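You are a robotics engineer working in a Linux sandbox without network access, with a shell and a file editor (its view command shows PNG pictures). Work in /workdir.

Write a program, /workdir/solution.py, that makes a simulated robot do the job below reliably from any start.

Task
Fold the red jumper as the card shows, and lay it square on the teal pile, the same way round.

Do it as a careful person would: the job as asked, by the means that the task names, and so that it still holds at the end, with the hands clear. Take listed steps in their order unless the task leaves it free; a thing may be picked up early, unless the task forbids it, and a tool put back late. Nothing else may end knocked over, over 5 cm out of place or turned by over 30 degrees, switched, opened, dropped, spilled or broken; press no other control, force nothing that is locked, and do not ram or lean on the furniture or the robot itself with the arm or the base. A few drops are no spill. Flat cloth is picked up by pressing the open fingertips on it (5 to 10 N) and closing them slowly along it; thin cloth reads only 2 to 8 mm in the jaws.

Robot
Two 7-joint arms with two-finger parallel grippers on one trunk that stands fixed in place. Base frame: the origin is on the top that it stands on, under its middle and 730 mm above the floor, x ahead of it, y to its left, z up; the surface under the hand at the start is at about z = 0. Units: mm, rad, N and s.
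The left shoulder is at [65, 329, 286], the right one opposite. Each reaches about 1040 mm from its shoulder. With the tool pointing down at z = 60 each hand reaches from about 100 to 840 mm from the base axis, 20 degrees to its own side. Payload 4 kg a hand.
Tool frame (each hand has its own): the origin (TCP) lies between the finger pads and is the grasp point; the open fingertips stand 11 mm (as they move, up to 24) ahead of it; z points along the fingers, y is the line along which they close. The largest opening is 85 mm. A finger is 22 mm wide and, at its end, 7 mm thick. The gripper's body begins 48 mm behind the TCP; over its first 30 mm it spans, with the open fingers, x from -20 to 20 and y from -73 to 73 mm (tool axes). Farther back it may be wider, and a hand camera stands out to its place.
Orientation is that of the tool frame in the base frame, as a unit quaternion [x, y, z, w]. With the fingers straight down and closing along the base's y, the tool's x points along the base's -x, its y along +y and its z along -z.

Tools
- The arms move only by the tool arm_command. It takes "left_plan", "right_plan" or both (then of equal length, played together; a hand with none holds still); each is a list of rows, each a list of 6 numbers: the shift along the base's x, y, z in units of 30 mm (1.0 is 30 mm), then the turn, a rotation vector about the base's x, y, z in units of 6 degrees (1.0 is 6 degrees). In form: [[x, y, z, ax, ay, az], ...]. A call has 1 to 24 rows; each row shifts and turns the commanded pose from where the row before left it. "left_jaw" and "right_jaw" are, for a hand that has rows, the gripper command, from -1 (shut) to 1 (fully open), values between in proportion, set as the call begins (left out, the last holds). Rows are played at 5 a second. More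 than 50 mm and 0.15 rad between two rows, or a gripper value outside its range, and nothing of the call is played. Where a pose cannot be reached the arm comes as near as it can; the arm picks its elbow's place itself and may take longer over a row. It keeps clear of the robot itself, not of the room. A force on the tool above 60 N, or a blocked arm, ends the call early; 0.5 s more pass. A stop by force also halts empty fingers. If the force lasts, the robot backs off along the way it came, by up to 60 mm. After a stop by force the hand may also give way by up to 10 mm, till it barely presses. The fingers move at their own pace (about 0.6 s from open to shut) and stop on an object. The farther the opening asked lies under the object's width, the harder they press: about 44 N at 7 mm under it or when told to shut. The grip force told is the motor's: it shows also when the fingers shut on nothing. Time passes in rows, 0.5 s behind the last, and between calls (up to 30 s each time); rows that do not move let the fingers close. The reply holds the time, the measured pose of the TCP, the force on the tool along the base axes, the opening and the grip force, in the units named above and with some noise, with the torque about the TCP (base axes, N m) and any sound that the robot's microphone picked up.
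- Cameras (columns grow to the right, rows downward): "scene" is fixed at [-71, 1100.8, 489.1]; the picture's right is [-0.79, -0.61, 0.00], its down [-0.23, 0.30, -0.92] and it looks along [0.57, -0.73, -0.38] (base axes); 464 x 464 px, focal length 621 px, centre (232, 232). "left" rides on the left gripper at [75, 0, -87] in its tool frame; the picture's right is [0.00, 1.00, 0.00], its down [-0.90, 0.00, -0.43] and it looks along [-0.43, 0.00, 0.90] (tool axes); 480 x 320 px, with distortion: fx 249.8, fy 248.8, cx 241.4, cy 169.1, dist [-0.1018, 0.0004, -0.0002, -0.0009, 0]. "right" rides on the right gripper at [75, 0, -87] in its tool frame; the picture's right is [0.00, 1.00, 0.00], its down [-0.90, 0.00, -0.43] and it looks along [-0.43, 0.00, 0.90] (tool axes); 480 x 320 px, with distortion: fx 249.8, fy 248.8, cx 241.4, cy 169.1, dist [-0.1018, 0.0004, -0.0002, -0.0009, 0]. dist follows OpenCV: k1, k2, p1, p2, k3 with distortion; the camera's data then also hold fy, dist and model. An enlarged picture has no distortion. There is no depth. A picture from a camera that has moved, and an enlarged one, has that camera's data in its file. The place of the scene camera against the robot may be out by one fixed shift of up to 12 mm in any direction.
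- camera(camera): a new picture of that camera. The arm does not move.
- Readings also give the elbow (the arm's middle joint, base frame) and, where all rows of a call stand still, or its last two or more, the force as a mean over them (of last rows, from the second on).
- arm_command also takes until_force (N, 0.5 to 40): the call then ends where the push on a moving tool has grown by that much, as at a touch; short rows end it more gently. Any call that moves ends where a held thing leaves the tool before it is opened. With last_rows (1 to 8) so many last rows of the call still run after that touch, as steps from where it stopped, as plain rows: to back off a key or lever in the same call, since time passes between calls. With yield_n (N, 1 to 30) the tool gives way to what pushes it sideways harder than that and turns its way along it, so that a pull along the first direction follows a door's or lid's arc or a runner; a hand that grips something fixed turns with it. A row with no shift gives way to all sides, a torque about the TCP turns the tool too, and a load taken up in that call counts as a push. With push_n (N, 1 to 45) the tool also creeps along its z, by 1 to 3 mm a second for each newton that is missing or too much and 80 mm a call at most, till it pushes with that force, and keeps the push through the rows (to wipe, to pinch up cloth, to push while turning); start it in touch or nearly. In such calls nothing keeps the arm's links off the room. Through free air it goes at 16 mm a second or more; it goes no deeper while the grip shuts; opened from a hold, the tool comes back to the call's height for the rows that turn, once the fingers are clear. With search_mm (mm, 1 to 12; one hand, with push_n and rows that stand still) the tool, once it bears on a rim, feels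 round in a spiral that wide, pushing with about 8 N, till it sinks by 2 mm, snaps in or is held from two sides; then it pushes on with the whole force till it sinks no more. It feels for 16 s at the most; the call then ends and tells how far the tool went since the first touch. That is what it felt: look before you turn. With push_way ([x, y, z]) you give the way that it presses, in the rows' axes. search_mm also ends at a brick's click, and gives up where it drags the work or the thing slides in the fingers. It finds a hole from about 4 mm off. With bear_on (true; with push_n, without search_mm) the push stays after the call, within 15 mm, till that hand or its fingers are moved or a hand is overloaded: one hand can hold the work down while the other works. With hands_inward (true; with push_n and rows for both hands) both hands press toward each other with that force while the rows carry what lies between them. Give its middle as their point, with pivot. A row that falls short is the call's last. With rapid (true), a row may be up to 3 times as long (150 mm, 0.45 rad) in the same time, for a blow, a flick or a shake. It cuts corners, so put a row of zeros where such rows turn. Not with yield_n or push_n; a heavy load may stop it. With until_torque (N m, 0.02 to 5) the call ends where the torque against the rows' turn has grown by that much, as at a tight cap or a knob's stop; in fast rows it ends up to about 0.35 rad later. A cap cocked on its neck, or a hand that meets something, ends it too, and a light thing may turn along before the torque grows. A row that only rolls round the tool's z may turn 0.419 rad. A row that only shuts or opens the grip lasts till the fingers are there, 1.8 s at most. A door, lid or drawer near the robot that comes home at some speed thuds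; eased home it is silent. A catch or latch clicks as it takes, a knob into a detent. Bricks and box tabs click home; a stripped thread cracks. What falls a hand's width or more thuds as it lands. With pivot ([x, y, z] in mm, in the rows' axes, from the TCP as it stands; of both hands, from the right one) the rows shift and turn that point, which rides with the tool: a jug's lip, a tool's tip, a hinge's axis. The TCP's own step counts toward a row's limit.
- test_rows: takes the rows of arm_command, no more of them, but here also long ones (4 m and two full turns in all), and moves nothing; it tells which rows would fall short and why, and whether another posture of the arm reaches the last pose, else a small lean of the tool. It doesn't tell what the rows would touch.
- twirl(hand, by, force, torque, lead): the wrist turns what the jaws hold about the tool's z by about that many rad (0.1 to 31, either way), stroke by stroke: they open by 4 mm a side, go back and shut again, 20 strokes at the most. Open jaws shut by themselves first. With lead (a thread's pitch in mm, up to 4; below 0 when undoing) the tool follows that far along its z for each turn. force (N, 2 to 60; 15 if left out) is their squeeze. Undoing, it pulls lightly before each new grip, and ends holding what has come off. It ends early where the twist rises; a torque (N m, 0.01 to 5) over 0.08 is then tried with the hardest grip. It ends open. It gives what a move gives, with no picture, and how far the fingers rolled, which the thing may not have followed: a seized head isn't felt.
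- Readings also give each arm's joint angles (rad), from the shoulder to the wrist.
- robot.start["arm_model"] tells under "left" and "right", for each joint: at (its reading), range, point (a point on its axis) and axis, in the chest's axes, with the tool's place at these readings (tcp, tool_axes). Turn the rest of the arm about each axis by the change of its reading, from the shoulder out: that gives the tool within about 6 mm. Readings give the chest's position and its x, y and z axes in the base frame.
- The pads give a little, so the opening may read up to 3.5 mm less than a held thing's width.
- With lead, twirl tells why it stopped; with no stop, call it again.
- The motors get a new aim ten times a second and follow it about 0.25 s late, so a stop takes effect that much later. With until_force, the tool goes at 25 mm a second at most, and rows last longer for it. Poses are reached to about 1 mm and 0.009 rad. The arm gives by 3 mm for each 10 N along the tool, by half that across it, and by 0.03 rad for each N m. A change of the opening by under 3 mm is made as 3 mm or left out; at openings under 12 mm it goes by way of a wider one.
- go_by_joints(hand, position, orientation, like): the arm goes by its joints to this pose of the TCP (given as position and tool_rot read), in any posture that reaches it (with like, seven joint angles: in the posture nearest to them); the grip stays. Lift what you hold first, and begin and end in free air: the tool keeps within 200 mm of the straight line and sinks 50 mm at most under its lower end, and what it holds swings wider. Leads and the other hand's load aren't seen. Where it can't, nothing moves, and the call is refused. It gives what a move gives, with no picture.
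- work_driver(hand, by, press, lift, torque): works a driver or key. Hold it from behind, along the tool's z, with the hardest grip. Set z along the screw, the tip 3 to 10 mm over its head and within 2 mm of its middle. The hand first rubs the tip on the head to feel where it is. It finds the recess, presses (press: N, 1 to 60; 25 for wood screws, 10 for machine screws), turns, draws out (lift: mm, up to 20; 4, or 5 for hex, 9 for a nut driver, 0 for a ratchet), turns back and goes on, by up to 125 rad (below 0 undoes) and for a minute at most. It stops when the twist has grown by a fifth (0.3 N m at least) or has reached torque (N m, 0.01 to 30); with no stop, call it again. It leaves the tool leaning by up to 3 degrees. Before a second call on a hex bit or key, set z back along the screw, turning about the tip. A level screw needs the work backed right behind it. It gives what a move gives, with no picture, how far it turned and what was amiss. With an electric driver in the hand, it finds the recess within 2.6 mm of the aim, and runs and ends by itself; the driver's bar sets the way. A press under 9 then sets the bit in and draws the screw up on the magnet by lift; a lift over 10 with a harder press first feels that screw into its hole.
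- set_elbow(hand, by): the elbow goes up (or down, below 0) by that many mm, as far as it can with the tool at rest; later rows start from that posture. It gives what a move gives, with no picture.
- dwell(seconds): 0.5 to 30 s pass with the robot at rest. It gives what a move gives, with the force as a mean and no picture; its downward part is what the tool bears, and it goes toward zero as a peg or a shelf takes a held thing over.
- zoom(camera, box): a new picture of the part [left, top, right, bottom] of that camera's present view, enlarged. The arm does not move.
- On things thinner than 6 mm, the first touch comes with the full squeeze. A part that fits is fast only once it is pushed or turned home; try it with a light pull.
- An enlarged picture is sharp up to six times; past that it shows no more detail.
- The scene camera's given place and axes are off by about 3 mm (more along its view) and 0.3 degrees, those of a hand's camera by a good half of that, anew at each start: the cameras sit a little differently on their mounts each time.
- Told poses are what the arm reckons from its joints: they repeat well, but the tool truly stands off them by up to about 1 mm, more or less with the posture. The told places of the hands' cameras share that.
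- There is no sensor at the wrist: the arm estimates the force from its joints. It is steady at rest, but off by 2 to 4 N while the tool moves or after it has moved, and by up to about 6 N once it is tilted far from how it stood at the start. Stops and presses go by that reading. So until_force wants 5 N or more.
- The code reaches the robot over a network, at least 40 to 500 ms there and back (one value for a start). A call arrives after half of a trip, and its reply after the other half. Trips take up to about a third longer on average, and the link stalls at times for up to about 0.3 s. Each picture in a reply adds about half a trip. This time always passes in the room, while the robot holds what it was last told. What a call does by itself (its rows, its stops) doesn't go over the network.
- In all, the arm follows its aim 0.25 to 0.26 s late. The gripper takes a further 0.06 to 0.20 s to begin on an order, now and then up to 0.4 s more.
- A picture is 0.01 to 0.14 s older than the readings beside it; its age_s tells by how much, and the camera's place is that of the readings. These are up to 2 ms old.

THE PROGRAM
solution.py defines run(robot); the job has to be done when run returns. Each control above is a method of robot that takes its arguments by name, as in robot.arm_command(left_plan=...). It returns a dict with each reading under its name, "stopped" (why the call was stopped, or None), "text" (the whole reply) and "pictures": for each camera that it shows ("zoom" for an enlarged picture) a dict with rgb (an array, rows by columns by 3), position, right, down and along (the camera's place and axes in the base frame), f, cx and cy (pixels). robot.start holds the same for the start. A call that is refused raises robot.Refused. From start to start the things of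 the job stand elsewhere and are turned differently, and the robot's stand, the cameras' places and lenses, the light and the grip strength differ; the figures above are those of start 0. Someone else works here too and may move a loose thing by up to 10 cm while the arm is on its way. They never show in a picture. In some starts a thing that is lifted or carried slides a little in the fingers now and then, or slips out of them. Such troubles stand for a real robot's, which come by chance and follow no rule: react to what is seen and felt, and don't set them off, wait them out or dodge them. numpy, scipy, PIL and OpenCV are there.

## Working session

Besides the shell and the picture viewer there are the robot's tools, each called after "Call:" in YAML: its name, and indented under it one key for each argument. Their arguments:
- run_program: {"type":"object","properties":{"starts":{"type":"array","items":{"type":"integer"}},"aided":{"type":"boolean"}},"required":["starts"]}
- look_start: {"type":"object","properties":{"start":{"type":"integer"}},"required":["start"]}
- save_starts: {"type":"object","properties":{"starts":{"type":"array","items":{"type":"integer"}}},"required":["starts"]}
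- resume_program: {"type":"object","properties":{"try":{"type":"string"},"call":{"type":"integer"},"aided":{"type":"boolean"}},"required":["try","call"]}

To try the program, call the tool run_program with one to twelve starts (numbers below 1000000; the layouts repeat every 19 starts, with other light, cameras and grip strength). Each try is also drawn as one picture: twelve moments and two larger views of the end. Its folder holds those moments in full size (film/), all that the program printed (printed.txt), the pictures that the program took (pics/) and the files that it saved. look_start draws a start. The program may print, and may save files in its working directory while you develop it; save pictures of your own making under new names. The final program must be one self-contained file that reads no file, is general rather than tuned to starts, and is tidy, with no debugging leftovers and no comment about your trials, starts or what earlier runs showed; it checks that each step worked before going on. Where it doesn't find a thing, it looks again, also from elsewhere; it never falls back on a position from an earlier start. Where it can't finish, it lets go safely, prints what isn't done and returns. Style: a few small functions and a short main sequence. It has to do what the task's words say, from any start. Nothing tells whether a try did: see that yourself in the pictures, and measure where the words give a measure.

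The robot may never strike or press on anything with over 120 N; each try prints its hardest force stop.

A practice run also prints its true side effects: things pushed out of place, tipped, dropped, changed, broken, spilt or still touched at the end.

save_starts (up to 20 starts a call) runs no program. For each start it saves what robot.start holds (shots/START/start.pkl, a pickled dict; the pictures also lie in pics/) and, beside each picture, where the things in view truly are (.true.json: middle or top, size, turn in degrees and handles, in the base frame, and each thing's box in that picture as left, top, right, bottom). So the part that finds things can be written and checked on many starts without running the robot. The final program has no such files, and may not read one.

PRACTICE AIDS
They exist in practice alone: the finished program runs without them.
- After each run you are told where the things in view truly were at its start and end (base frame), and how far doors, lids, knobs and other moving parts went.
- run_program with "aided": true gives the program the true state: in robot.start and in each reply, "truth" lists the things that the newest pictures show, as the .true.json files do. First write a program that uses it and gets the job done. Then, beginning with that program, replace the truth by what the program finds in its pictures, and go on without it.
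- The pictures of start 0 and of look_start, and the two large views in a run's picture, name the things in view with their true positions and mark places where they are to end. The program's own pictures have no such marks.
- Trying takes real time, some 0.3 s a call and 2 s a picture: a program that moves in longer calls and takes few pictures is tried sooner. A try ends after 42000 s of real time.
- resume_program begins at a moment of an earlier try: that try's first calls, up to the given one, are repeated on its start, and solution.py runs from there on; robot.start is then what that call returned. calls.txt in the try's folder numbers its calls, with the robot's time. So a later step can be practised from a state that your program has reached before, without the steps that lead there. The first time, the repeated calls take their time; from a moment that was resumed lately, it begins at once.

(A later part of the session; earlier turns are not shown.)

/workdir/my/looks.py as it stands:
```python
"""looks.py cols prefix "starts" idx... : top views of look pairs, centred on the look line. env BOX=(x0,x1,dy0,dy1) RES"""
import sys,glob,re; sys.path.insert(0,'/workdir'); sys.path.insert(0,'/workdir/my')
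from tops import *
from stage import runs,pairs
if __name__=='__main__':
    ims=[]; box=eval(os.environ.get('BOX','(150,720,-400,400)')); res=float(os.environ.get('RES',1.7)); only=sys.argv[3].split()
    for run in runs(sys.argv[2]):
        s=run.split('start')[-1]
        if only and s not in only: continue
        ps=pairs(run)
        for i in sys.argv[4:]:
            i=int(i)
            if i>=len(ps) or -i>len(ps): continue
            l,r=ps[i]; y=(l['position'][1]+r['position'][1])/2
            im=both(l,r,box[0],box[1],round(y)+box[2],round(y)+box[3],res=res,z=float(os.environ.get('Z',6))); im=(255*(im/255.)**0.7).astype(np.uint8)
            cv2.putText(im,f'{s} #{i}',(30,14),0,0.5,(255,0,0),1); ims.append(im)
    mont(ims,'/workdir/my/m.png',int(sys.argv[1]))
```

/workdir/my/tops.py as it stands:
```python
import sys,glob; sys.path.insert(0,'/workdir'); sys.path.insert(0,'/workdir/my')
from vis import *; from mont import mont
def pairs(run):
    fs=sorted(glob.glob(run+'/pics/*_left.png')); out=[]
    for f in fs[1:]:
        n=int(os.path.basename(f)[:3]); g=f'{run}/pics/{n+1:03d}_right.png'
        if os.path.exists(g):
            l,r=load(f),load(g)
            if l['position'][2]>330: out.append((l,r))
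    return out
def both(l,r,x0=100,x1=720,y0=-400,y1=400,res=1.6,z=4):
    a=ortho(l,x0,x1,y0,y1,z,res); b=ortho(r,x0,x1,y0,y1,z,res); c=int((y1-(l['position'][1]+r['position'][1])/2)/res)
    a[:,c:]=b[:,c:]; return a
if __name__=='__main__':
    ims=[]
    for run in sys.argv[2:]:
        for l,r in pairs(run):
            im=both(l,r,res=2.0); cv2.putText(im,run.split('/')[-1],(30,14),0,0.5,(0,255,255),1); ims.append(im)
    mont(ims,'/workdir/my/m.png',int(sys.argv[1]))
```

Call:
run_program:
  starts: [995,1014,1033,1052,1071,1090,1109,1128,960,979,964,959]
  aided: true

```text
start 995: the program ran to its end; ended at 469 s after 253 calls; force stops 0; side effects: none; picture: runs/036_start995/film.png
truly, at the start (base frame, mm): red jumper middle [355.0, 73.0, 24.0], its own corners (two of the hem, then the upper outer ends) [[355.0, 170.0, 5.0], [455.0, -1.0, 3.0], [386.0, 34.0, 9.0], [302.0, 60.0, 3.0]], the middle of its top edge [417.0, 105.0, 1.0], 20% lying open; folding card middle [459.0, 474.0, 133.0], turned -92.0 degrees; folded teal jumper middle [186.0, 491.0, 38.0], turned -83.0 degrees; folded teal jumper middle [189.0, 504.0, 13.0], turned -85.0 degrees
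truly, at the end (base frame, mm): red jumper middle [405.0, -13.0, 9.0], its own corners (two of the hem, then the upper outer ends) [[316.0, 276.0, 15.0], [369.0, -310.0, 7.0], [362.0, -168.0, 2.0], [365.0, 134.0, 1.0]], the middle of its top edge [339.0, -19.0, 2.0], 51% lying open; folded teal jumper middle [186.0, 491.0, 38.0], turned -83.0 degrees; folded teal jumper middle [189.0, 504.0, 13.0], turned -85.0 degrees; folding card middle [459.0, 474.0, 133.0], turned -92.0 degrees
The jumper is not folded onto the pile: the step 'spread' did not work

start 1014: the program ran to its end; ended at 77 s after 37 calls; force stops 0; side effects: none; picture: runs/036_start1014/film.png
truly, at the start (base frame, mm): red jumper middle [355.0, 73.0, 24.0], its own corners (two of the hem, then the upper outer ends) [[355.0, 171.0, 5.0], [455.0, -1.0, 3.0], [386.0, 34.0, 9.0], [302.0, 60.0, 3.0]], the middle of its top edge [417.0, 106.0, 1.0], 20% lying open; folding card middle [459.0, 474.0, 133.0], turned -92.0 degrees; folded teal jumper middle [186.0, 491.0, 38.0], turned -83.0 degrees; folded teal jumper middle [189.0, 505.0, 13.0], turned -85.0 degrees
truly, at the end (base frame, mm): red jumper middle [355.0, 73.0, 24.0], its own corners (two of the hem, then the upper outer ends) [[355.0, 171.0, 5.0], [455.0, -1.0, 3.0], [386.0, 34.0, 9.0], [302.0, 60.0, 3.0]], the middle of its top edge [417.0, 106.0, 1.0], 20% lying open; folded teal jumper middle [186.0, 491.0, 38.0], turned -83.0 degrees; folding card middle [459.0, 474.0, 133.0], turned -92.0 degrees; folded teal jumper middle [189.0, 505.0, 13.0], turned -85.0 degrees
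The jumper is not folded onto the pile: a move ended 182 mm short (stopped in row 3 (right hand): the arm was blocked (forearm on something outside); the commanded pose is now the measured one)

start 1033: the program ran to its end; ended at 626 s after 346 calls; force stops 0; side effects: none; picture: runs/036_start1033/film.png
truly, at the start (base frame, mm): red jumper middle [355.0, 73.0, 24.0], its own corners (two of the hem, then the upper outer ends) [[355.0, 171.0, 5.0], [455.0, -1.0, 3.0], [386.0, 34.0, 9.0], [302.0, 60.0, 3.0]], the middle of its top edge [417.0, 106.0, 1.0], 20% lying open; folding card middle [459.0, 474.0, 133.0], turned -92.0 degrees; folded teal jumper middle [186.0, 491.0, 38.0], turned -83.0 degrees; folded teal jumper middle [189.0, 505.0, 13.0], turned -85.0 degrees
truly, at the end (base frame, mm): red jumper middle [158.0, 480.0, 67.0], its own corners (two of the hem, then the upper outer ends) [[151.0, 434.0, 62.0], [190.0, 478.0, 53.0], [183.0, 455.0, 76.0], [162.0, 566.0, 52.0]], the middle of its top edge [243.0, 499.0, 55.0], 21% lying open; folded teal jumper middle [202.0, 505.0, 38.0], turned -75.0 degrees; folded teal jumper middle [202.0, 526.0, 13.0], turned -78.0 degrees; folding card middle [460.0, 474.0, 133.0], turned -92.0 degrees
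The jumper is not folded onto the pile: it does not lie square on the pile

start 1052: the program ran to its end; ended at 316 s after 148 calls; force stops 0; side effects: none; picture: runs/036_start1052/film.png
truly, at the start (base frame, mm): red jumper middle [355.0, 73.0, 24.0], its own corners (two of the hem, then the upper outer ends) [[355.0, 171.0, 5.0], [455.0, -1.0, 3.0], [386.0, 34.0, 9.0], [302.0, 60.0, 3.0]], the middle of its top edge [417.0, 106.0, 1.0], 20% lying open; folding card middle [459.0, 474.0, 133.0], turned -92.0 degrees; folded teal jumper middle [186.0, 491.0, 38.0], turned -83.0 degrees
truly, at the end (base frame, mm): red jumper middle [341.0, -19.0, 6.0], its own corners (two of the hem, then the upper outer ends) [[314.0, 314.0, 30.0], [361.0, -256.0, 16.0], [223.0, -177.0, 1.0], [239.0, 127.0, 12.0]], the middle of its top edge [177.0, -19.0, 2.0], 79% lying open; folded teal jumper middle [186.0, 491.0, 38.0], turned -83.0 degrees; folded teal jumper middle [189.0, 505.0, 13.0], turned -85.0 degrees
The jumper is not folded onto the pile: the step 'fold side' did not work

start 1071: the program ran to its end; ended at 588 s after 299 calls; force stops 0; side effects: none; picture: runs/036_start1071/film.png
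truly, at the start (base frame, mm): red jumper middle [355.0, 73.0, 24.0], its own corners (two of the hem, then the upper outer ends) [[355.0, 170.0, 5.0], [455.0, -1.0, 3.0], [386.0, 34.0, 9.0], [302.0, 60.0, 3.0]], the middle of its top edge [417.0, 105.0, 1.0], 20% lying open; folding card middle [459.0, 474.0, 133.0], turned -92.0 degrees; folded teal jumper middle [186.0, 491.0, 38.0], turned -83.0 degrees; folded teal jumper middle [189.0, 504.0, 13.0], turned -85.0 degrees
truly, at the end (base frame, mm): red jumper middle [162.0, 487.0, 66.0], its own corners (two of the hem, then the upper outer ends) [[151.0, 429.0, 64.0], [122.0, 492.0, 72.0], [226.0, 444.0, 59.0], [210.0, 521.0, 55.0]], the middle of its top edge [281.0, 505.0, 54.0], 22% lying open; folded teal jumper middle [192.0, 488.0, 38.0], turned -87.0 degrees; folded teal jumper middle [196.0, 496.0, 13.0], turned -90.0 degrees; folding card middle [459.0, 474.0, 133.0], turned -92.0 degrees

start 1090: the program ran to its end; ended at 613 s after 285 calls; force stops 0; side effects: none; picture: runs/036_start1090/film.png
truly, at the start (base frame, mm): red jumper middle [355.0, 73.0, 24.0], its own corners (two of the hem, then the upper outer ends) [[355.0, 171.0, 5.0], [455.0, -1.0, 3.0], [386.0, 34.0, 9.0], [302.0, 60.0, 3.0]], the middle of its top edge [417.0, 106.0, 1.0], 20% lying open; folding card middle [459.0, 474.0, 133.0], turned -92.0 degrees; folded teal jumper middle [186.0, 491.0, 38.0], turned -83.0 degrees; folded teal jumper middle [189.0, 505.0, 13.0], turned -85.0 degrees
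truly, at the end (base frame, mm): red jumper middle [156.0, 485.0, 64.0], its own corners (two of the hem, then the upper outer ends) [[105.0, 463.0, 68.0], [129.0, 480.0, 73.0], [232.0, 453.0, 59.0], [207.0, 531.0, 65.0]], the middle of its top edge [272.0, 501.0, 53.0], 25% lying open; folded teal jumper middle [189.0, 491.0, 38.0], turned -84.0 degrees; folded teal jumper middle [191.0, 503.0, 13.0], turned -86.0 degrees; folding card middle [459.0, 474.0, 133.0], turned -92.0 degrees

start 1109: the program ran to its end; ended at 428 s after 222 calls; force stops 0; side effects: none; picture: runs/036_start1109/film.png
truly, at the start (base frame, mm): red jumper middle [355.0, 73.0, 24.0], its own corners (two of the hem, then the upper outer ends) [[355.0, 171.0, 5.0], [455.0, -1.0, 3.0], [386.0, 34.0, 9.0], [302.0, 60.0, 3.0]], the middle of its top edge [417.0, 106.0, 1.0], 20% lying open; folding card middle [459.0, 474.0, 133.0], turned -92.0 degrees; folded teal jumper middle [186.0, 491.0, 38.0], turned -83.0 degrees; folded teal jumper middle [189.0, 505.0, 13.0], turned -85.0 degrees
truly, at the end (base frame, mm): red jumper middle [350.0, -27.0, 8.0], its own corners (two of the hem, then the upper outer ends) [[320.0, 240.0, 22.0], [383.0, -261.0, 7.0], [242.0, -169.0, 1.0], [273.0, 116.0, 1.0]], the middle of its top edge [181.0, -17.0, 2.0], 62% lying open; folded teal jumper middle [186.0, 491.0, 38.0], turned -83.0 degrees; folded teal jumper middle [189.0, 505.0, 13.0], turned -85.0 degrees
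The jumper is not folded onto the pile: the step 'lay sleeve' did not work

start 1128: the program ran to its end; ended at 311 s after 153 calls; force stops 0; side effects: none; picture: runs/036_start1128/film.png
truly, at the start (base frame, mm): red jumper middle [355.0, 73.0, 24.0], its own corners (two of the hem, then the upper outer ends) [[355.0, 170.0, 5.0], [455.0, -1.0, 3.0], [386.0, 34.0, 9.0], [302.0, 60.0, 3.0]], the middle of its top edge [417.0, 105.0, 1.0], 20% lying open; folding card middle [459.0, 474.0, 133.0], turned -92.0 degrees; folded teal jumper middle [186.0, 491.0, 38.0], turned -83.0 degrees; folded teal jumper middle [189.0, 504.0, 13.0], turned -85.0 degrees
truly, at the end (base frame, mm): red jumper middle [342.0, -12.0, 6.0], its own corners (two of the hem, then the upper outer ends) [[303.0, 295.0, 11.0], [353.0, -257.0, 12.0], [216.0, -165.0, 1.0], [241.0, 144.0, 1.0]], the middle of its top edge [180.0, -8.0, 2.0], 79% lying open; folded teal jumper middle [186.0, 491.0, 38.0], turned -83.0 degrees; folded teal jumper middle [189.0, 504.0, 13.0], turned -85.0 degrees; folding card middle [459.0, 474.0, 133.0], turned -92.0 degrees
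The jumper is not folded onto the pile: the step 'fold side' did not work

start 960: the program ran to its end; ended at 500 s after 256 calls; force stops 0; side effects: none; picture: runs/036_start960/film.png
truly, at the start (base frame, mm): red jumper middle [417.0, 257.0, 24.0], its own corners (two of the hem, then the upper outer ends) [[463.0, 343.0, 5.0], [471.0, 146.0, 3.0], [426.0, 208.0, 9.0], [364.0, 271.0, 3.0]], the middle of its top edge [487.0, 257.0, 1.0], 20% lying open; folded teal jumper middle [229.0, 645.0, 38.0], turned -122.0 degrees
truly, at the end (base frame, mm): red jumper middle [216.0, 663.0, 65.0], its own corners (two of the hem, then the upper outer ends) [[162.0, 622.0, 68.0], [184.0, 665.0, 70.0], [261.0, 601.0, 56.0], [306.0, 679.0, 62.0]], the middle of its top edge [312.0, 604.0, 53.0], 23% lying open; folded teal jumper middle [239.0, 646.0, 38.0], turned -119.0 degrees; folded teal jumper middle [244.0, 648.0, 13.0], turned -121.0 degrees; folding card middle [509.0, 670.0, 133.0], turned -90.0 degrees

start 979: the program ran to its end; ended at 486 s after 254 calls; force stops 0; side effects: none; picture: runs/036_start979/film.png
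truly, at the start (base frame, mm): red jumper middle [417.0, 257.0, 24.0], its own corners (two of the hem, then the upper outer ends) [[463.0, 343.0, 5.0], [471.0, 146.0, 3.0], [426.0, 208.0, 9.0], [364.0, 271.0, 3.0]], the middle of its top edge [487.0, 257.0, 1.0], 20% lying open; folded teal jumper middle [229.0, 645.0, 38.0], turned -122.0 degrees
truly, at the end (base frame, mm): red jumper middle [207.0, 657.0, 66.0], its own corners (two of the hem, then the upper outer ends) [[150.0, 665.0, 71.0], [195.0, 654.0, 69.0], [247.0, 595.0, 65.0], [273.0, 706.0, 53.0]], the middle of its top edge [306.0, 608.0, 56.0], 22% lying open; folded teal jumper middle [229.0, 645.0, 38.0], turned -123.0 degrees; folded teal jumper middle [236.0, 647.0, 13.0], turned -125.0 degrees; folding card middle [509.0, 670.0, 133.0], turned -90.0 degrees

start 964: the program ran to its end; ended at 398 s after 209 calls; force stops 0; side effects: none; picture: runs/036_start964/film.png
truly, at the start (base frame, mm): red jumper middle [441.0, 191.0, 24.0], its own corners (two of the hem, then the upper outer ends) [[473.0, 283.0, 5.0], [511.0, 89.0, 3.0], [457.0, 144.0, 9.0], [387.0, 196.0, 3.0]], the middle of its top edge [510.0, 202.0, 1.0], 20% lying open; folded teal jumper middle [278.0, 641.0, 38.0], turned -123.0 degrees; folded teal jumper middle [285.0, 643.0, 13.0], turned -125.0 degrees; folding card middle [561.0, 670.0, 133.0], turned -88.0 degrees
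truly, at the end (base frame, mm): red jumper middle [267.0, 647.0, 65.0], its own corners (two of the hem, then the upper outer ends) [[229.0, 657.0, 72.0], [258.0, 652.0, 70.0], [290.0, 562.0, 61.0], [354.0, 672.0, 59.0]], the middle of its top edge [364.0, 586.0, 40.0], 24% lying open; folded teal jumper middle [273.0, 635.0, 38.0], turned -124.0 degrees; folded teal jumper middle [281.0, 637.0, 13.0], turned -126.0 degrees; folding card middle [561.0, 670.0, 133.0], turned -88.0 degrees

start 959: the program ran to its end; ended at 478 s after 238 calls; force stops 0; side effects: none; picture: runs/036_start959/film.png
truly, at the start (base frame, mm): red jumper middle [459.0, 272.0, 24.0], its own corners (two of the hem, then the upper outer ends) [[469.0, 369.0, 5.0], [550.0, 189.0, 3.0], [485.0, 230.0, 9.0], [404.0, 265.0, 3.0]], the middle of its top edge [524.0, 298.0, 1.0], 20% lying open; folded teal jumper middle [330.0, 678.0, 38.0], turned -81.0 degrees; folded teal jumper middle [333.0, 694.0, 13.0], turned -84.0 degrees; folding card middle [610.0, 702.0, 133.0], turned -90.0 degrees
truly, at the end (base frame, mm): red jumper middle [304.0, 673.0, 66.0], its own corners (two of the hem, then the upper outer ends) [[272.0, 630.0, 76.0], [292.0, 670.0, 71.0], [358.0, 652.0, 60.0], [323.0, 695.0, 64.0]], the middle of its top edge [415.0, 684.0, 56.0], 24% lying open; folded teal jumper middle [337.0, 678.0, 38.0], turned -82.0 degrees; folded teal jumper middle [339.0, 693.0, 13.0], turned -84.0 degrees; folding card middle [610.0, 702.0, 133.0], turned -90.0 degrees
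```

```bash
cd /workdir; for s in 995 1014 1033 1052 1071 1090 1109 1128 960 979 964 959; do echo "== $s L$((s%19))"; grep -h 'RESULT\|band\|misfit\|Trouble\|TROUBLE\|REFUSED\| fault \|frame' runs/036_start$s/log.txt | grep -v 'held thing\|raise\|File' | sed 's/box .*neck/neck/; s/the commanded pose is now the measured one//' | cut -c1-150; done
```

```text
== 995 L7
   REFUSED go_by_joints it found no way there; nothing moved
   REFUSED go_by_joints it found no way there; nothing moved
    spread fault 36.0 220:39/-57 280:201/-159 340:331/-311 ends 218 534
   REFUSED go_by_joints it found no way there; nothing moved
   REFUSED go_by_joints it found no way there; nothing moved
   REFUSED go_by_joints it found no way there; nothing moved
   REFUSED go_by_joints it found no way there; nothing moved
    spread fault 88.0 340:325/-313 ends 300 534
   REFUSED go_by_joints it found no way there; nothing moved
   REFUSED go_by_joints it found no way there; nothing moved
   REFUSED go_by_joints it found no way there; nothing moved
   REFUSED go_by_joints it found no way there; nothing moved
    spread fault 52.0 340:301/-322 ends 306 556
<run_path>.Trouble: the step 'spread' did not work
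== 1014 L7
   TROUBLE set_elbow stopped (right hand): the arm was blocked (forearm on something outside);  ['right hand out of reach, approached as far as the ar
   TROUBLE go_by_joints stopped (right hand): the arm was blocked (forearm on something outside);  [] [([254.6, 156.9, 203.9], [0.501, 0.033, -0.229, 
   TROUBLE go_by_joints stopped (right hand): the arm was blocked (forearm on something outside);  [] [([365.5, 201.4, 204.5], [0.4, 0.157, -0.026, 2.
   TROUBLE arm_command None ['right hand out of reach, approached as far as the arm can: row 5 (row 5: joint 6, 7 at its end (1 is at the shoulder); s
   TROUBLE arm_command None ['right hand out of reach, approached as far as the arm can: row 1 (row 1: joint 6, 7 at its end (1 is at the shoulder); s
<run_path>.Trouble: a move ended 100 mm short (out of reach)
   TROUBLE set_elbow stopped (right hand): the arm was blocked (forearm on something outside);  ['right hand out of reach, approached as far as the ar
   TROUBLE go_by_joints stopped (right hand): the arm was blocked (forearm on something outside);  [] [([271.0, 174.1, 194.4], [0.785, 0.044, 0.169, 2
   TROUBLE arm_command stopped in row 3 (right hand): the arm was blocked (forearm on something outside);  [] [([263.9, 163.8, 231.4], [0.813, -0.009,
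    points = frame.local(look(arms, frame.origin[1]))
<run_path>.Trouble: a move ended 182 mm short (stopped in row 3 (right hand): the arm was blocked (forearm on something outside); )
== 1033 L7
    spread fault -15.0 220:34/-135 280:201/-246 340:330/-337 ends 198 536
    draw_back fault -5.0 220:114/-186 280:210/-276 340:330/-337 ends 172 506
    frame [151.2 -58.2] 0.6287612013320032 30:35/-67 55:118/-109 100:221/-197 160:361/-288 220:143/-293 280:137/-138 340:131/-117 ends 20 356
    fold_side left fault 12.0 30:36/-62 55:78/-109 100:166/-197 160:264/-304 220:122/-307 280:90/-142 340:58/-118 ends 22 359
    fold_side left fault -19.0 30:4/-61 55:70/-111 100:145/-197 160:228/-304 220:103/-307 280:68/-142 340:56/-118 ends 22 359
    fold_side right fault 6.0 30:2/-62 55:70/-104 100:144/-168 160:228/-288 220:103/-308 280:70/-91 340:61/-64 ends 22 365
    fold_side right fault 5.0 30:1/-62 55:69/-104 100:144/-167 160:227/-286 220:103/-308 280:70/-89 340:60/-64 ends 22 365
    fold_side right fault 5.0 30:1/-62 55:70/-104 100:145/-167 160:228/-286 220:103/-308 280:70/-88 340:61/-63 ends 22 363
   TROUBLE set_elbow stopped (left hand): the arm was blocked (upper arm on something outside);  ['left hand out of reach, approached as far as the ar
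   TROUBLE arm_command stopped in row 2 (left hand): the arm was blocked (upper arm on something outside);  [] [([338.6, 252.2, 33.1], [-0.035, 0.571,
   REFUSED go_by_joints it found no way there; nothing moved
   REFUSED go_by_joints it found no way there; nothing moved
   REFUSED go_by_joints it found no way there; nothing moved
   TROUBLE arm_command stopped in row 5 (left hand): the arm was blocked (upper arm on something outside);  [] [([414.3, -59.2, 184.7], [0.604, 0.66, 
   REFUSED go_by_joints it found no way there; nothing moved
   TROUBLE arm_command stopped in row 2 (left hand): the arm was blocked (upper arm on something outside);  [] [([417.6, -63.9, 177.3], [0.637, 0.677,
<run_path>.Trouble: a move ended 156 mm short (stopped in row 2 (left hand): the arm was blocked (upper arm on something outside); )
   REFUSED go_by_joints it found no way there; nothing moved
   TROUBLE arm_command stopped in row 3 (left hand): the arm was blocked (upper arm on something outside);  [] [([417.9, -62.9, 162.2], [0.654, 0.686,
   REFUSED go_by_joints it found no way there; nothing moved
    lay_sleeve left fault -18.0 30:1/-61 55:68/-104 100:112/-167 160:103/-286 220:100/-308 280:70/-89 340:61/-65 ends 22 363
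   TROUBLE arm_command stopped in row 2 (right hand): the arm was blocked (upper arm on something outside);  [] [([275.6, 272.6, 179.1], [0.454, -0.01
    lay_sleeve right fault -36.0 30:-31/-61 55:66/-69 100:110/-80 160:103/-67 220:100/-90 280:70/-82 340:61/-65 ends 28 365
    fold_hem fault -52.0 30:42/-62 55:82/-78 100:115/-92 160:107/-83 ends 22 195
RESULT u -110 30 v -95 86 neck [ 27.5 -21.2] z53.0 top 101.0 cz 70.0 pile 188.0 493.0 8
RESULT u -110 30 v -95 87 neck [ 27.5 -21.2] z53.0 top 101.0 cz 70.0 pile 188.0 493.0 8
    band -44 -2 moved 0 collar -20
RESULT u -87 56 v -88 93 neck [58.5 -1.1] z53.0 top 98.0 cz 69.0 pile 188.0 493.0 8
    band -14 12 moved 17 collar 7
RESULT u -89 52 v -91 93 neck [55.4 -1.7] z55.0 top 95.0 cz 67.0 pile 188.0 493.0 8
misfit 51.86950592765843
<run_path>.Trouble: it does not lie square on the pile
== 1052 L7
    spread fault -23.0 220:42/-69 280:215/-194 340:331/-303 ends 208 548
    draw_back fault -5.0 220:148/-158 280:243/-247 340:331/-307 ends 168 504
    frame [141.5 -22.7] 1.2995549142798093 30:43/-57 55:93/-103 100:193/-187 160:287/-269 220:236/-291 280:132/-134 340:122/-118 ends 27 360
    fold_side left fault 33.0 30:49/-49 55:78/-103 100:149/-187 160:261/-269 220:226/-292 280:117/-135 340:81/-119 ends 27 376
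    fold_side left fault 32.0 30:49/-49 55:78/-103 100:149/-187 160:262/-270 220:227/-292 280:118/-135 340:83/-119 ends 27 376
    fold_side left fault 32.0 30:49/-47 55:78/-103 100:149/-187 160:261/-269 220:226/-292 280:117/-135 340:83/-119 ends 28 378
<run_path>.Trouble: the step 'fold side' did not work
== 1071 L7
    spread fault -12.0 220:112/-93 280:240/-244 340:333/-326 ends 192 550
    draw_back fault -5.0 220:175/-156 280:258/-253 340:331/-320 ends 168 524
    frame [168.   -1.8] 0.9221803084215356 30:111/-104 55:169/-178 100:235/-255 160:320/-327 220:141/-231 280:127/-130 340:115/-103 ends -1 356
    fold_side left fault -16.0 30:84/-102 55:87/-176 100:172/-254 160:287/-327 220:81/-230 280:74/-129 340:63/-101 ends -1 360
    fold_side right fault 15.0 30:84/-80 55:87/-90 100:172/-219 160:287/-289 220:80/-106 280:72/-110 340:63/-85 ends -1 360
    fold_side right fault -17.0 30:83/-82 55:87/-90 100:173/-204 160:287/-287 220:81/-78 280:74/-75 340:65/-70 ends 1 360
    lay_sleeve left fault -44.0 30:81/-82 55:85/-89 100:76/-205 160:81/-287 220:81/-78 280:76/-77 340:67/-72 ends 1 360
    lay_sleeve right fault -36.0 30:80/-78 55:86/-89 100:71/-77 160:86/-91 220:86/-79 280:86/-77 340:77/-72 ends 3 360
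    fold_hem fault -32.0 30:82/-78 55:86/-90 100:82/-76 160:87/-94 ends 3 196
RESULT u -95 73 v -81 83 neck [77.1 10.7] z56.0 top 98.0 cz 69.0 pile 186.0 491.0 8
RESULT u -90 84 v -82 86 neck [88.8 15.1] z55.0 top 98.0 cz 69.0 pile 186.0 491.0 8
    band 6 7 moved 0 collar 10
RESULT u -84 90 v -88 85 neck [96.9  0.9] z54.0 top 98.0 cz 69.0 pile 186.0 491.0 8
    band 12 -2 moved 0 collar -3
RESULT u -88 90 v -88 83 neck [95.9  1. ] z54.0 top 90.0 cz 66.0 pile 186.0 491.0 8
misfit 3.51859714806362
== 1090 L7
    spread fault -18.0 220:164/-134 280:267/-250 340:333/-326 ends 180 534
    draw_back fault -13.0 160:16/-35 220:198/-167 280:273/-252 340:331/-317 ends 160 516
    frame [159.6   9.4] -0.4256328373010072 30:87/-89 55:171/-174 100:240/-244 160:312/-315 220:143/-325 280:132/-130 340:122/-119 ends 1 357
    fold_side left fault -5.0 30:81/-89 55:98/-174 100:172/-244 160:280/-315 220:97/-325 280:78/-131 340:72/-119 ends -1 359
    fold_side right fault -2.0 30:81/-92 55:98/-97 100:172/-219 160:282/-296 220:97/-97 280:78/-85 340:73/-78 ends -3 359
    lay_sleeve left fault -21.0 30:80/-92 55:99/-97 100:102/-219 160:105/-296 220:107/-99 280:88/-87 340:74/-78 ends -3 359
    lay_sleeve right fault -27.0 30:80/-90 55:99/-94 100:102/-75 160:106/-96 220:109/-99 280:92/-88 340:76/-78 ends -3 359
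    fold_hem fault -23.0 30:88/-92 55:98/-94 100:105/-78 160:112/-105 ends -3 199
RESULT u -99 72 v -88 89 neck [76.2 -0.4] z53.0 top 93.0 cz 67.0 pile 184.0 494.0 8
RESULT u -99 73 v -88 89 neck [77.6  2.4] z53.0 top 92.0 cz 66.0 pile 184.0 494.0 8
    band -5 1 moved 1 collar 4
RESULT u -92 84 v -90 93 neck [89.9 -3.3] z53.0 top 91.0 cz 66.0 pile 184.0 494.0 8
    band 8 -3 moved 0 collar -3
RESULT u -93 83 v -91 93 neck [87.7 -5. ] z53.0 top 86.0 cz 64.0 pile 184.0 494.0 8
misfit 7.418949605197071
== 1109 L7
   TROUBLE set_elbow stopped (left hand): the arm was blocked (upper arm on something outside);  ['left hand out of reach, approached as far as the ar
    spread fault -29.0 220:-47/-59 280:145/-168 340:327/-317 ends 224 548
    draw_back fault -3.0 160:-53/-61 220:139/-167 280:228/-258 340:331/-317 ends 166 488
    frame [131.4 -19.8] -1.1152689453632434 30:47/-52 55:65/-72 100:181/-170 160:338/-254 220:146/-308 280:140/-139 340:135/-122 ends 35 357
    fold_side left fault 12.0 30:-37/-42 55:66/-73 100:134/-170 160:325/-255 220:293/-308 280:89/-140 340:64/-123 ends 37 359
    fold_side left fault -13.0 30:-35/-42 55:65/-75 100:110/-170 160:155/-254 220:285/-308 280:74/-140 340:65/-122 ends 37 359
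    fold_side right fault 2.0 55:61/-67 100:109/-130 160:155/-204 220:285/-293 280:82/-87 340:79/-59 ends 41 359
    fold_side right fault 1.0 55:61/-66 100:110/-130 160:155/-203 220:286/-293 280:82/-85 340:79/-59 ends 41 359
    fold_side right fault 1.0 55:61/-66 100:109/-130 160:155/-203 220:285/-293 280:82/-85 340:78/-59 ends 41 361
<run_path>.Trouble: the jumper lies too near to the wall or the card
    lay_sleeve left fault 162.0 55:61/-66 100:109/-130 160:155/-203 220:286/-293 280:82/-85 340:80/-60 ends 41 359
<run_path>.Trouble: the jumper lies too near to the wall or the card
    lay_sleeve left fault 161.0 55:61/-66 100:109/-130 160:155/-203 220:286/-293 280:82/-85 340:79/-60 ends 41 359
<run_path>.Trouble: the jumper lies too near to the wall or the card
    lay_sleeve left fault 162.0 55:61/-66 100:109/-130 160:155/-204 220:286/-293 280:82/-85 340:80/-59 ends 41 359
<run_path>.Trouble: the step 'lay sleeve' did not work
== 1128 L7
    spread fault -29.0 220:41/-55 280:181/-186 340:329/-317 ends 216 550
    draw_back fault -7.0 160:-53/-59 220:163/-163 280:244/-253 340:333/-314 ends 166 502
    frame [145.1 -16.4] 0.5432530339910093 30:45/-61 55:112/-115 100:207/-202 160:338/-282 220:149/-305 280:141/-138 340:128/-126 ends 20 357
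    fold_side left fault 36.0 30:12/-55 55:75/-117 100:169/-202 160:325/-282 220:139/-305 280:119/-139 340:72/-128 ends 22 372
    fold_side left fault 35.0 30:12/-55 55:75/-116 100:169/-202 160:330/-282 220:189/-305 280:118/-139 340:73/-127 ends 22 372
    fold_side left fault 35.0 30:11/-55 55:75/-116 100:169/-202 160:328/-282 220:188/-306 280:118/-139 340:73/-128 ends 22 372
<run_path>.Trouble: the step 'fold side' did not work
== 960 L10
    spread fault -7.0 280:111/-102 340:336/-238 ends 238 590
    draw_back fault -5.0 220:54/-42 280:192/-130 340:336/-260 ends 224 584
    frame [228.5  41.6] 2.5192426934115564 30:96/-123 55:166/-170 100:233/-288 160:310/-306 220:139/-144 280:129/-136 340:121/-117 ends -7 356
    fold_side left fault -14.0 30:88/-123 55:101/-170 100:269/-288 160:89/-306 220:84/-144 280:77/-136 340:69/-117 ends -7 357
    fold_side right fault -10.0 30:89/-78 55:101/-91 100:268/-249 160:88/-292 220:85/-86 280:77/-80 340:70/-73 ends -7 358
    lay_sleeve left fault -34.0 30:87/-78 55:95/-98 100:90/-250 160:88/-292 220:84/-86 280:77/-82 340:71/-74 ends -7 359
    lay_sleeve right fault -39.0 30:87/-78 55:95/-89 100:90/-84 160:87/-87 220:85/-86 280:79/-82 340:75/-74 ends -7 358
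    fold_hem fault -32.0 30:89/-83 55:95/-89 100:90/-85 160:90/-87 ends -7 186
RESULT u -90 72 v -84 85 neck [ 77.8 -14.5] z57.0 top 99.0 cz 68.0 pile 230.0 651.0 -32
RESULT u -89 75 v -88 87 neck [ 80.6 -15.2] z55.0 top 99.0 cz 68.0 pile 230.0 651.0 -32
    band 1 -2 moved 1 collar -13
RESULT u -78 88 v -77 90 neck [95.4  2.5] z53.0 top 97.0 cz 68.0 pile 230.0 651.0 -32
    band 14 5 moved 0 collar 6
RESULT u -83 86 v -76 91 neck [94.4  4.2] z53.0 top 90.0 cz 65.0 pile 230.0 651.0 -32
misfit 10.213257277987651
== 979 L10
    spread fault -18.0 220:46/-80 280:215/-194 340:338/-320 ends 204 572
    frame [210.3  -2.1] 3.477144852669073 30:110/-112 55:180/-166 100:258/-286 160:353/-300 220:152/-146 280:140/-139 340:131/-122 ends -4 358
    fold_side left fault -19.0 30:78/-112 55:88/-167 100:182/-286 160:301/-300 220:76/-147 280:70/-140 340:64/-123 ends -4 359
    fold_side right fault -12.0 30:78/-87 55:88/-90 100:182/-244 160:301/-273 220:80/-84 280:74/-78 340:68/-67 ends -3 359
    lay_sleeve left fault -39.0 30:78/-87 55:87/-91 100:82/-244 160:87/-272 220:78/-84 280:74/-80 340:68/-71 ends -3 360
    lay_sleeve right fault -41.0 30:78/-83 55:87/-86 100:83/-62 160:89/-85 220:80/-84 280:76/-82 340:70/-73 ends 1 361
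    fold_hem fault -37.0 30:79/-83 55:87/-87 100:85/-87 160:87/-84 ends -1 187
RESULT u -88 76 v -79 79 neck [72.5  8.8] z61.0 top 97.0 cz 69.0 pile 227.0 649.0 -32
RESULT u -80 83 v -85 80 neck [89.6  7.7] z56.0 top 96.0 cz 68.0 pile 227.0 649.0 -32
    band 8 3 moved 0 collar 5
RESULT u -83 83 v -86 78 neck [88.8  7.2] z56.0 top 94.0 cz 66.0 pile 227.0 649.0 -32
misfit 8.298164504043967
== 964 L14
    spread fault -15.0 280:96/-98 340:238/-237 ends 252 614
    frame [253.7  15.4] 0.5986492800051185 30:110/-107 55:178/-162 100:251/-270 160:336/-324 220:151/-146 280:138/-138 340:130/-125 ends -1 359
    fold_side left fault -11.0 30:77/-107 55:93/-163 100:175/-270 160:289/-324 220:83/-148 280:78/-139 340:66/-126 ends -1 359
    fold_side right fault -1.0 30:76/-90 55:94/-99 100:176/-207 160:287/-274 220:85/-93 280:80/-89 340:72/-79 ends -1 362
    lay_sleeve left fault -39.0 30:77/-90 55:85/-101 100:86/-207 160:88/-274 220:85/-94 280:82/-89 340:72/-80 ends -1 362
    lay_sleeve right fault -30.0 30:77/-89 55:86/-98 100:87/-83 160:88/-96 220:85/-93 280:82/-89 340:72/-80 ends -1 362
    fold_hem fault -34.0 30:76/-89 55:86/-99 100:86/-84 160:87/-96 ends -1 190
RESULT u -87 77 v -85 91 neck [81.2  9.5] z56.0 top 94.0 cz 68.0 pile 278.0 643.0 -33
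RESULT u -69 93 v -85 95 neck [103.5  15.4] z40.0 top 93.0 cz 67.0 pile 278.0 643.0 -33
    band 32 2 moved 0 collar 14
RESULT u -69 93 v -95 85 neck [104.  -2.] z39.0 top 93.0 cz 67.0 pile 278.0 643.0 -33
    band 30 -3 moved 0 collar -2
RESULT u -74 94 v -95 84 neck [103.5  -1.2] z40.0 top 89.0 cz 65.0 pile 278.0 643.0 -33
misfit 12.354989294495454
== 959 L9
    spread fault -21.0 280:34/-62 340:174/-183 ends 276 642
    frame [287.3  44.3] -0.5537751991627687 30:125/-128 55:194/-181 100:262/-294 160:337/-328 220:142/-143 280:133/-133 340:119/-122 ends -11 355
    fold_side left fault 13.0 30:72/-129 55:102/-181 100:207/-294 160:177/-334 220:105/-143 280:102/-133 340:86/-121 ends -11 355
    fold_side left fault 13.0 30:72/-128 55:100/-180 100:208/-294 160:178/-336 220:99/-143 280:103/-132 340:90/-122 ends -11 356
    fold_side left fault 11.0 30:73/-129 55:102/-180 100:208/-294 160:178/-336 220:99/-143 280:103/-132 340:90/-121 ends -11 355
    fold_side right fault 1.0 30:72/-92 55:100/-100 100:207/-224 160:177/-288 220:99/-95 280:103/-89 340:91/-82 ends -10 359
    fold_side right fault -17.0 30:71/-94 55:102/-95 100:208/-192 160:178/-278 220:103/-77 280:108/-68 340:96/-66 ends -8 359
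    lay_sleeve left fault -12.0 30:64/-94 55:76/-97 100:86/-189 160:97/-278 220:104/-81 280:115/-74 340:112/-70 ends -4 363
    lay_sleeve right fault -31.0 30:64/-94 55:76/-97 100:85/-72 160:97/-89 220:105/-81 280:116/-72 340:112/-70 ends -4 363
    fold_hem fault -26.0 30:82/-96 55:94/-97 100:108/-77 160:101/-89 ends -4 195
RESULT u -105 63 v -82 103 neck [ 49.5 -27.1] z55.0 top 100.0 cz 69.0 pile 328.0 680.0 10
RESULT u -105 64 v -83 103 neck [ 56.9 -13.2] z55.0 top 97.0 cz 69.0 pile 328.0 680.0 10
    band -25 -2 moved 2 collar 1
RESULT u -87 82 v -87 102 neck [ 82.1 -14.5] z56.0 top 97.0 cz 68.0 pile 328.0 680.0 10
    band 5 -4 moved 7 collar -3
RESULT u -84 85 v -88 103 neck [ 87.7 -11.4] z56.0 top 97.0 cz 68.0 pile 328.0 680.0 10
    band 10 -5 moved 0 collar -3
RESULT u -88 84 v -86 103 neck [ 86.7 -11.2] z56.0 top 89.0 cz 66.0 pile 328.0 680.0 10
misfit 16.68123717434014
```

```bash
cd /workdir; BOX="(110,610,-370,370)" RES=2.5 python3 my/looks.py 4 036 "995 1033 1052 1071 1090 1109 1128" 0 1 2 3
```

```text
(no output)
```

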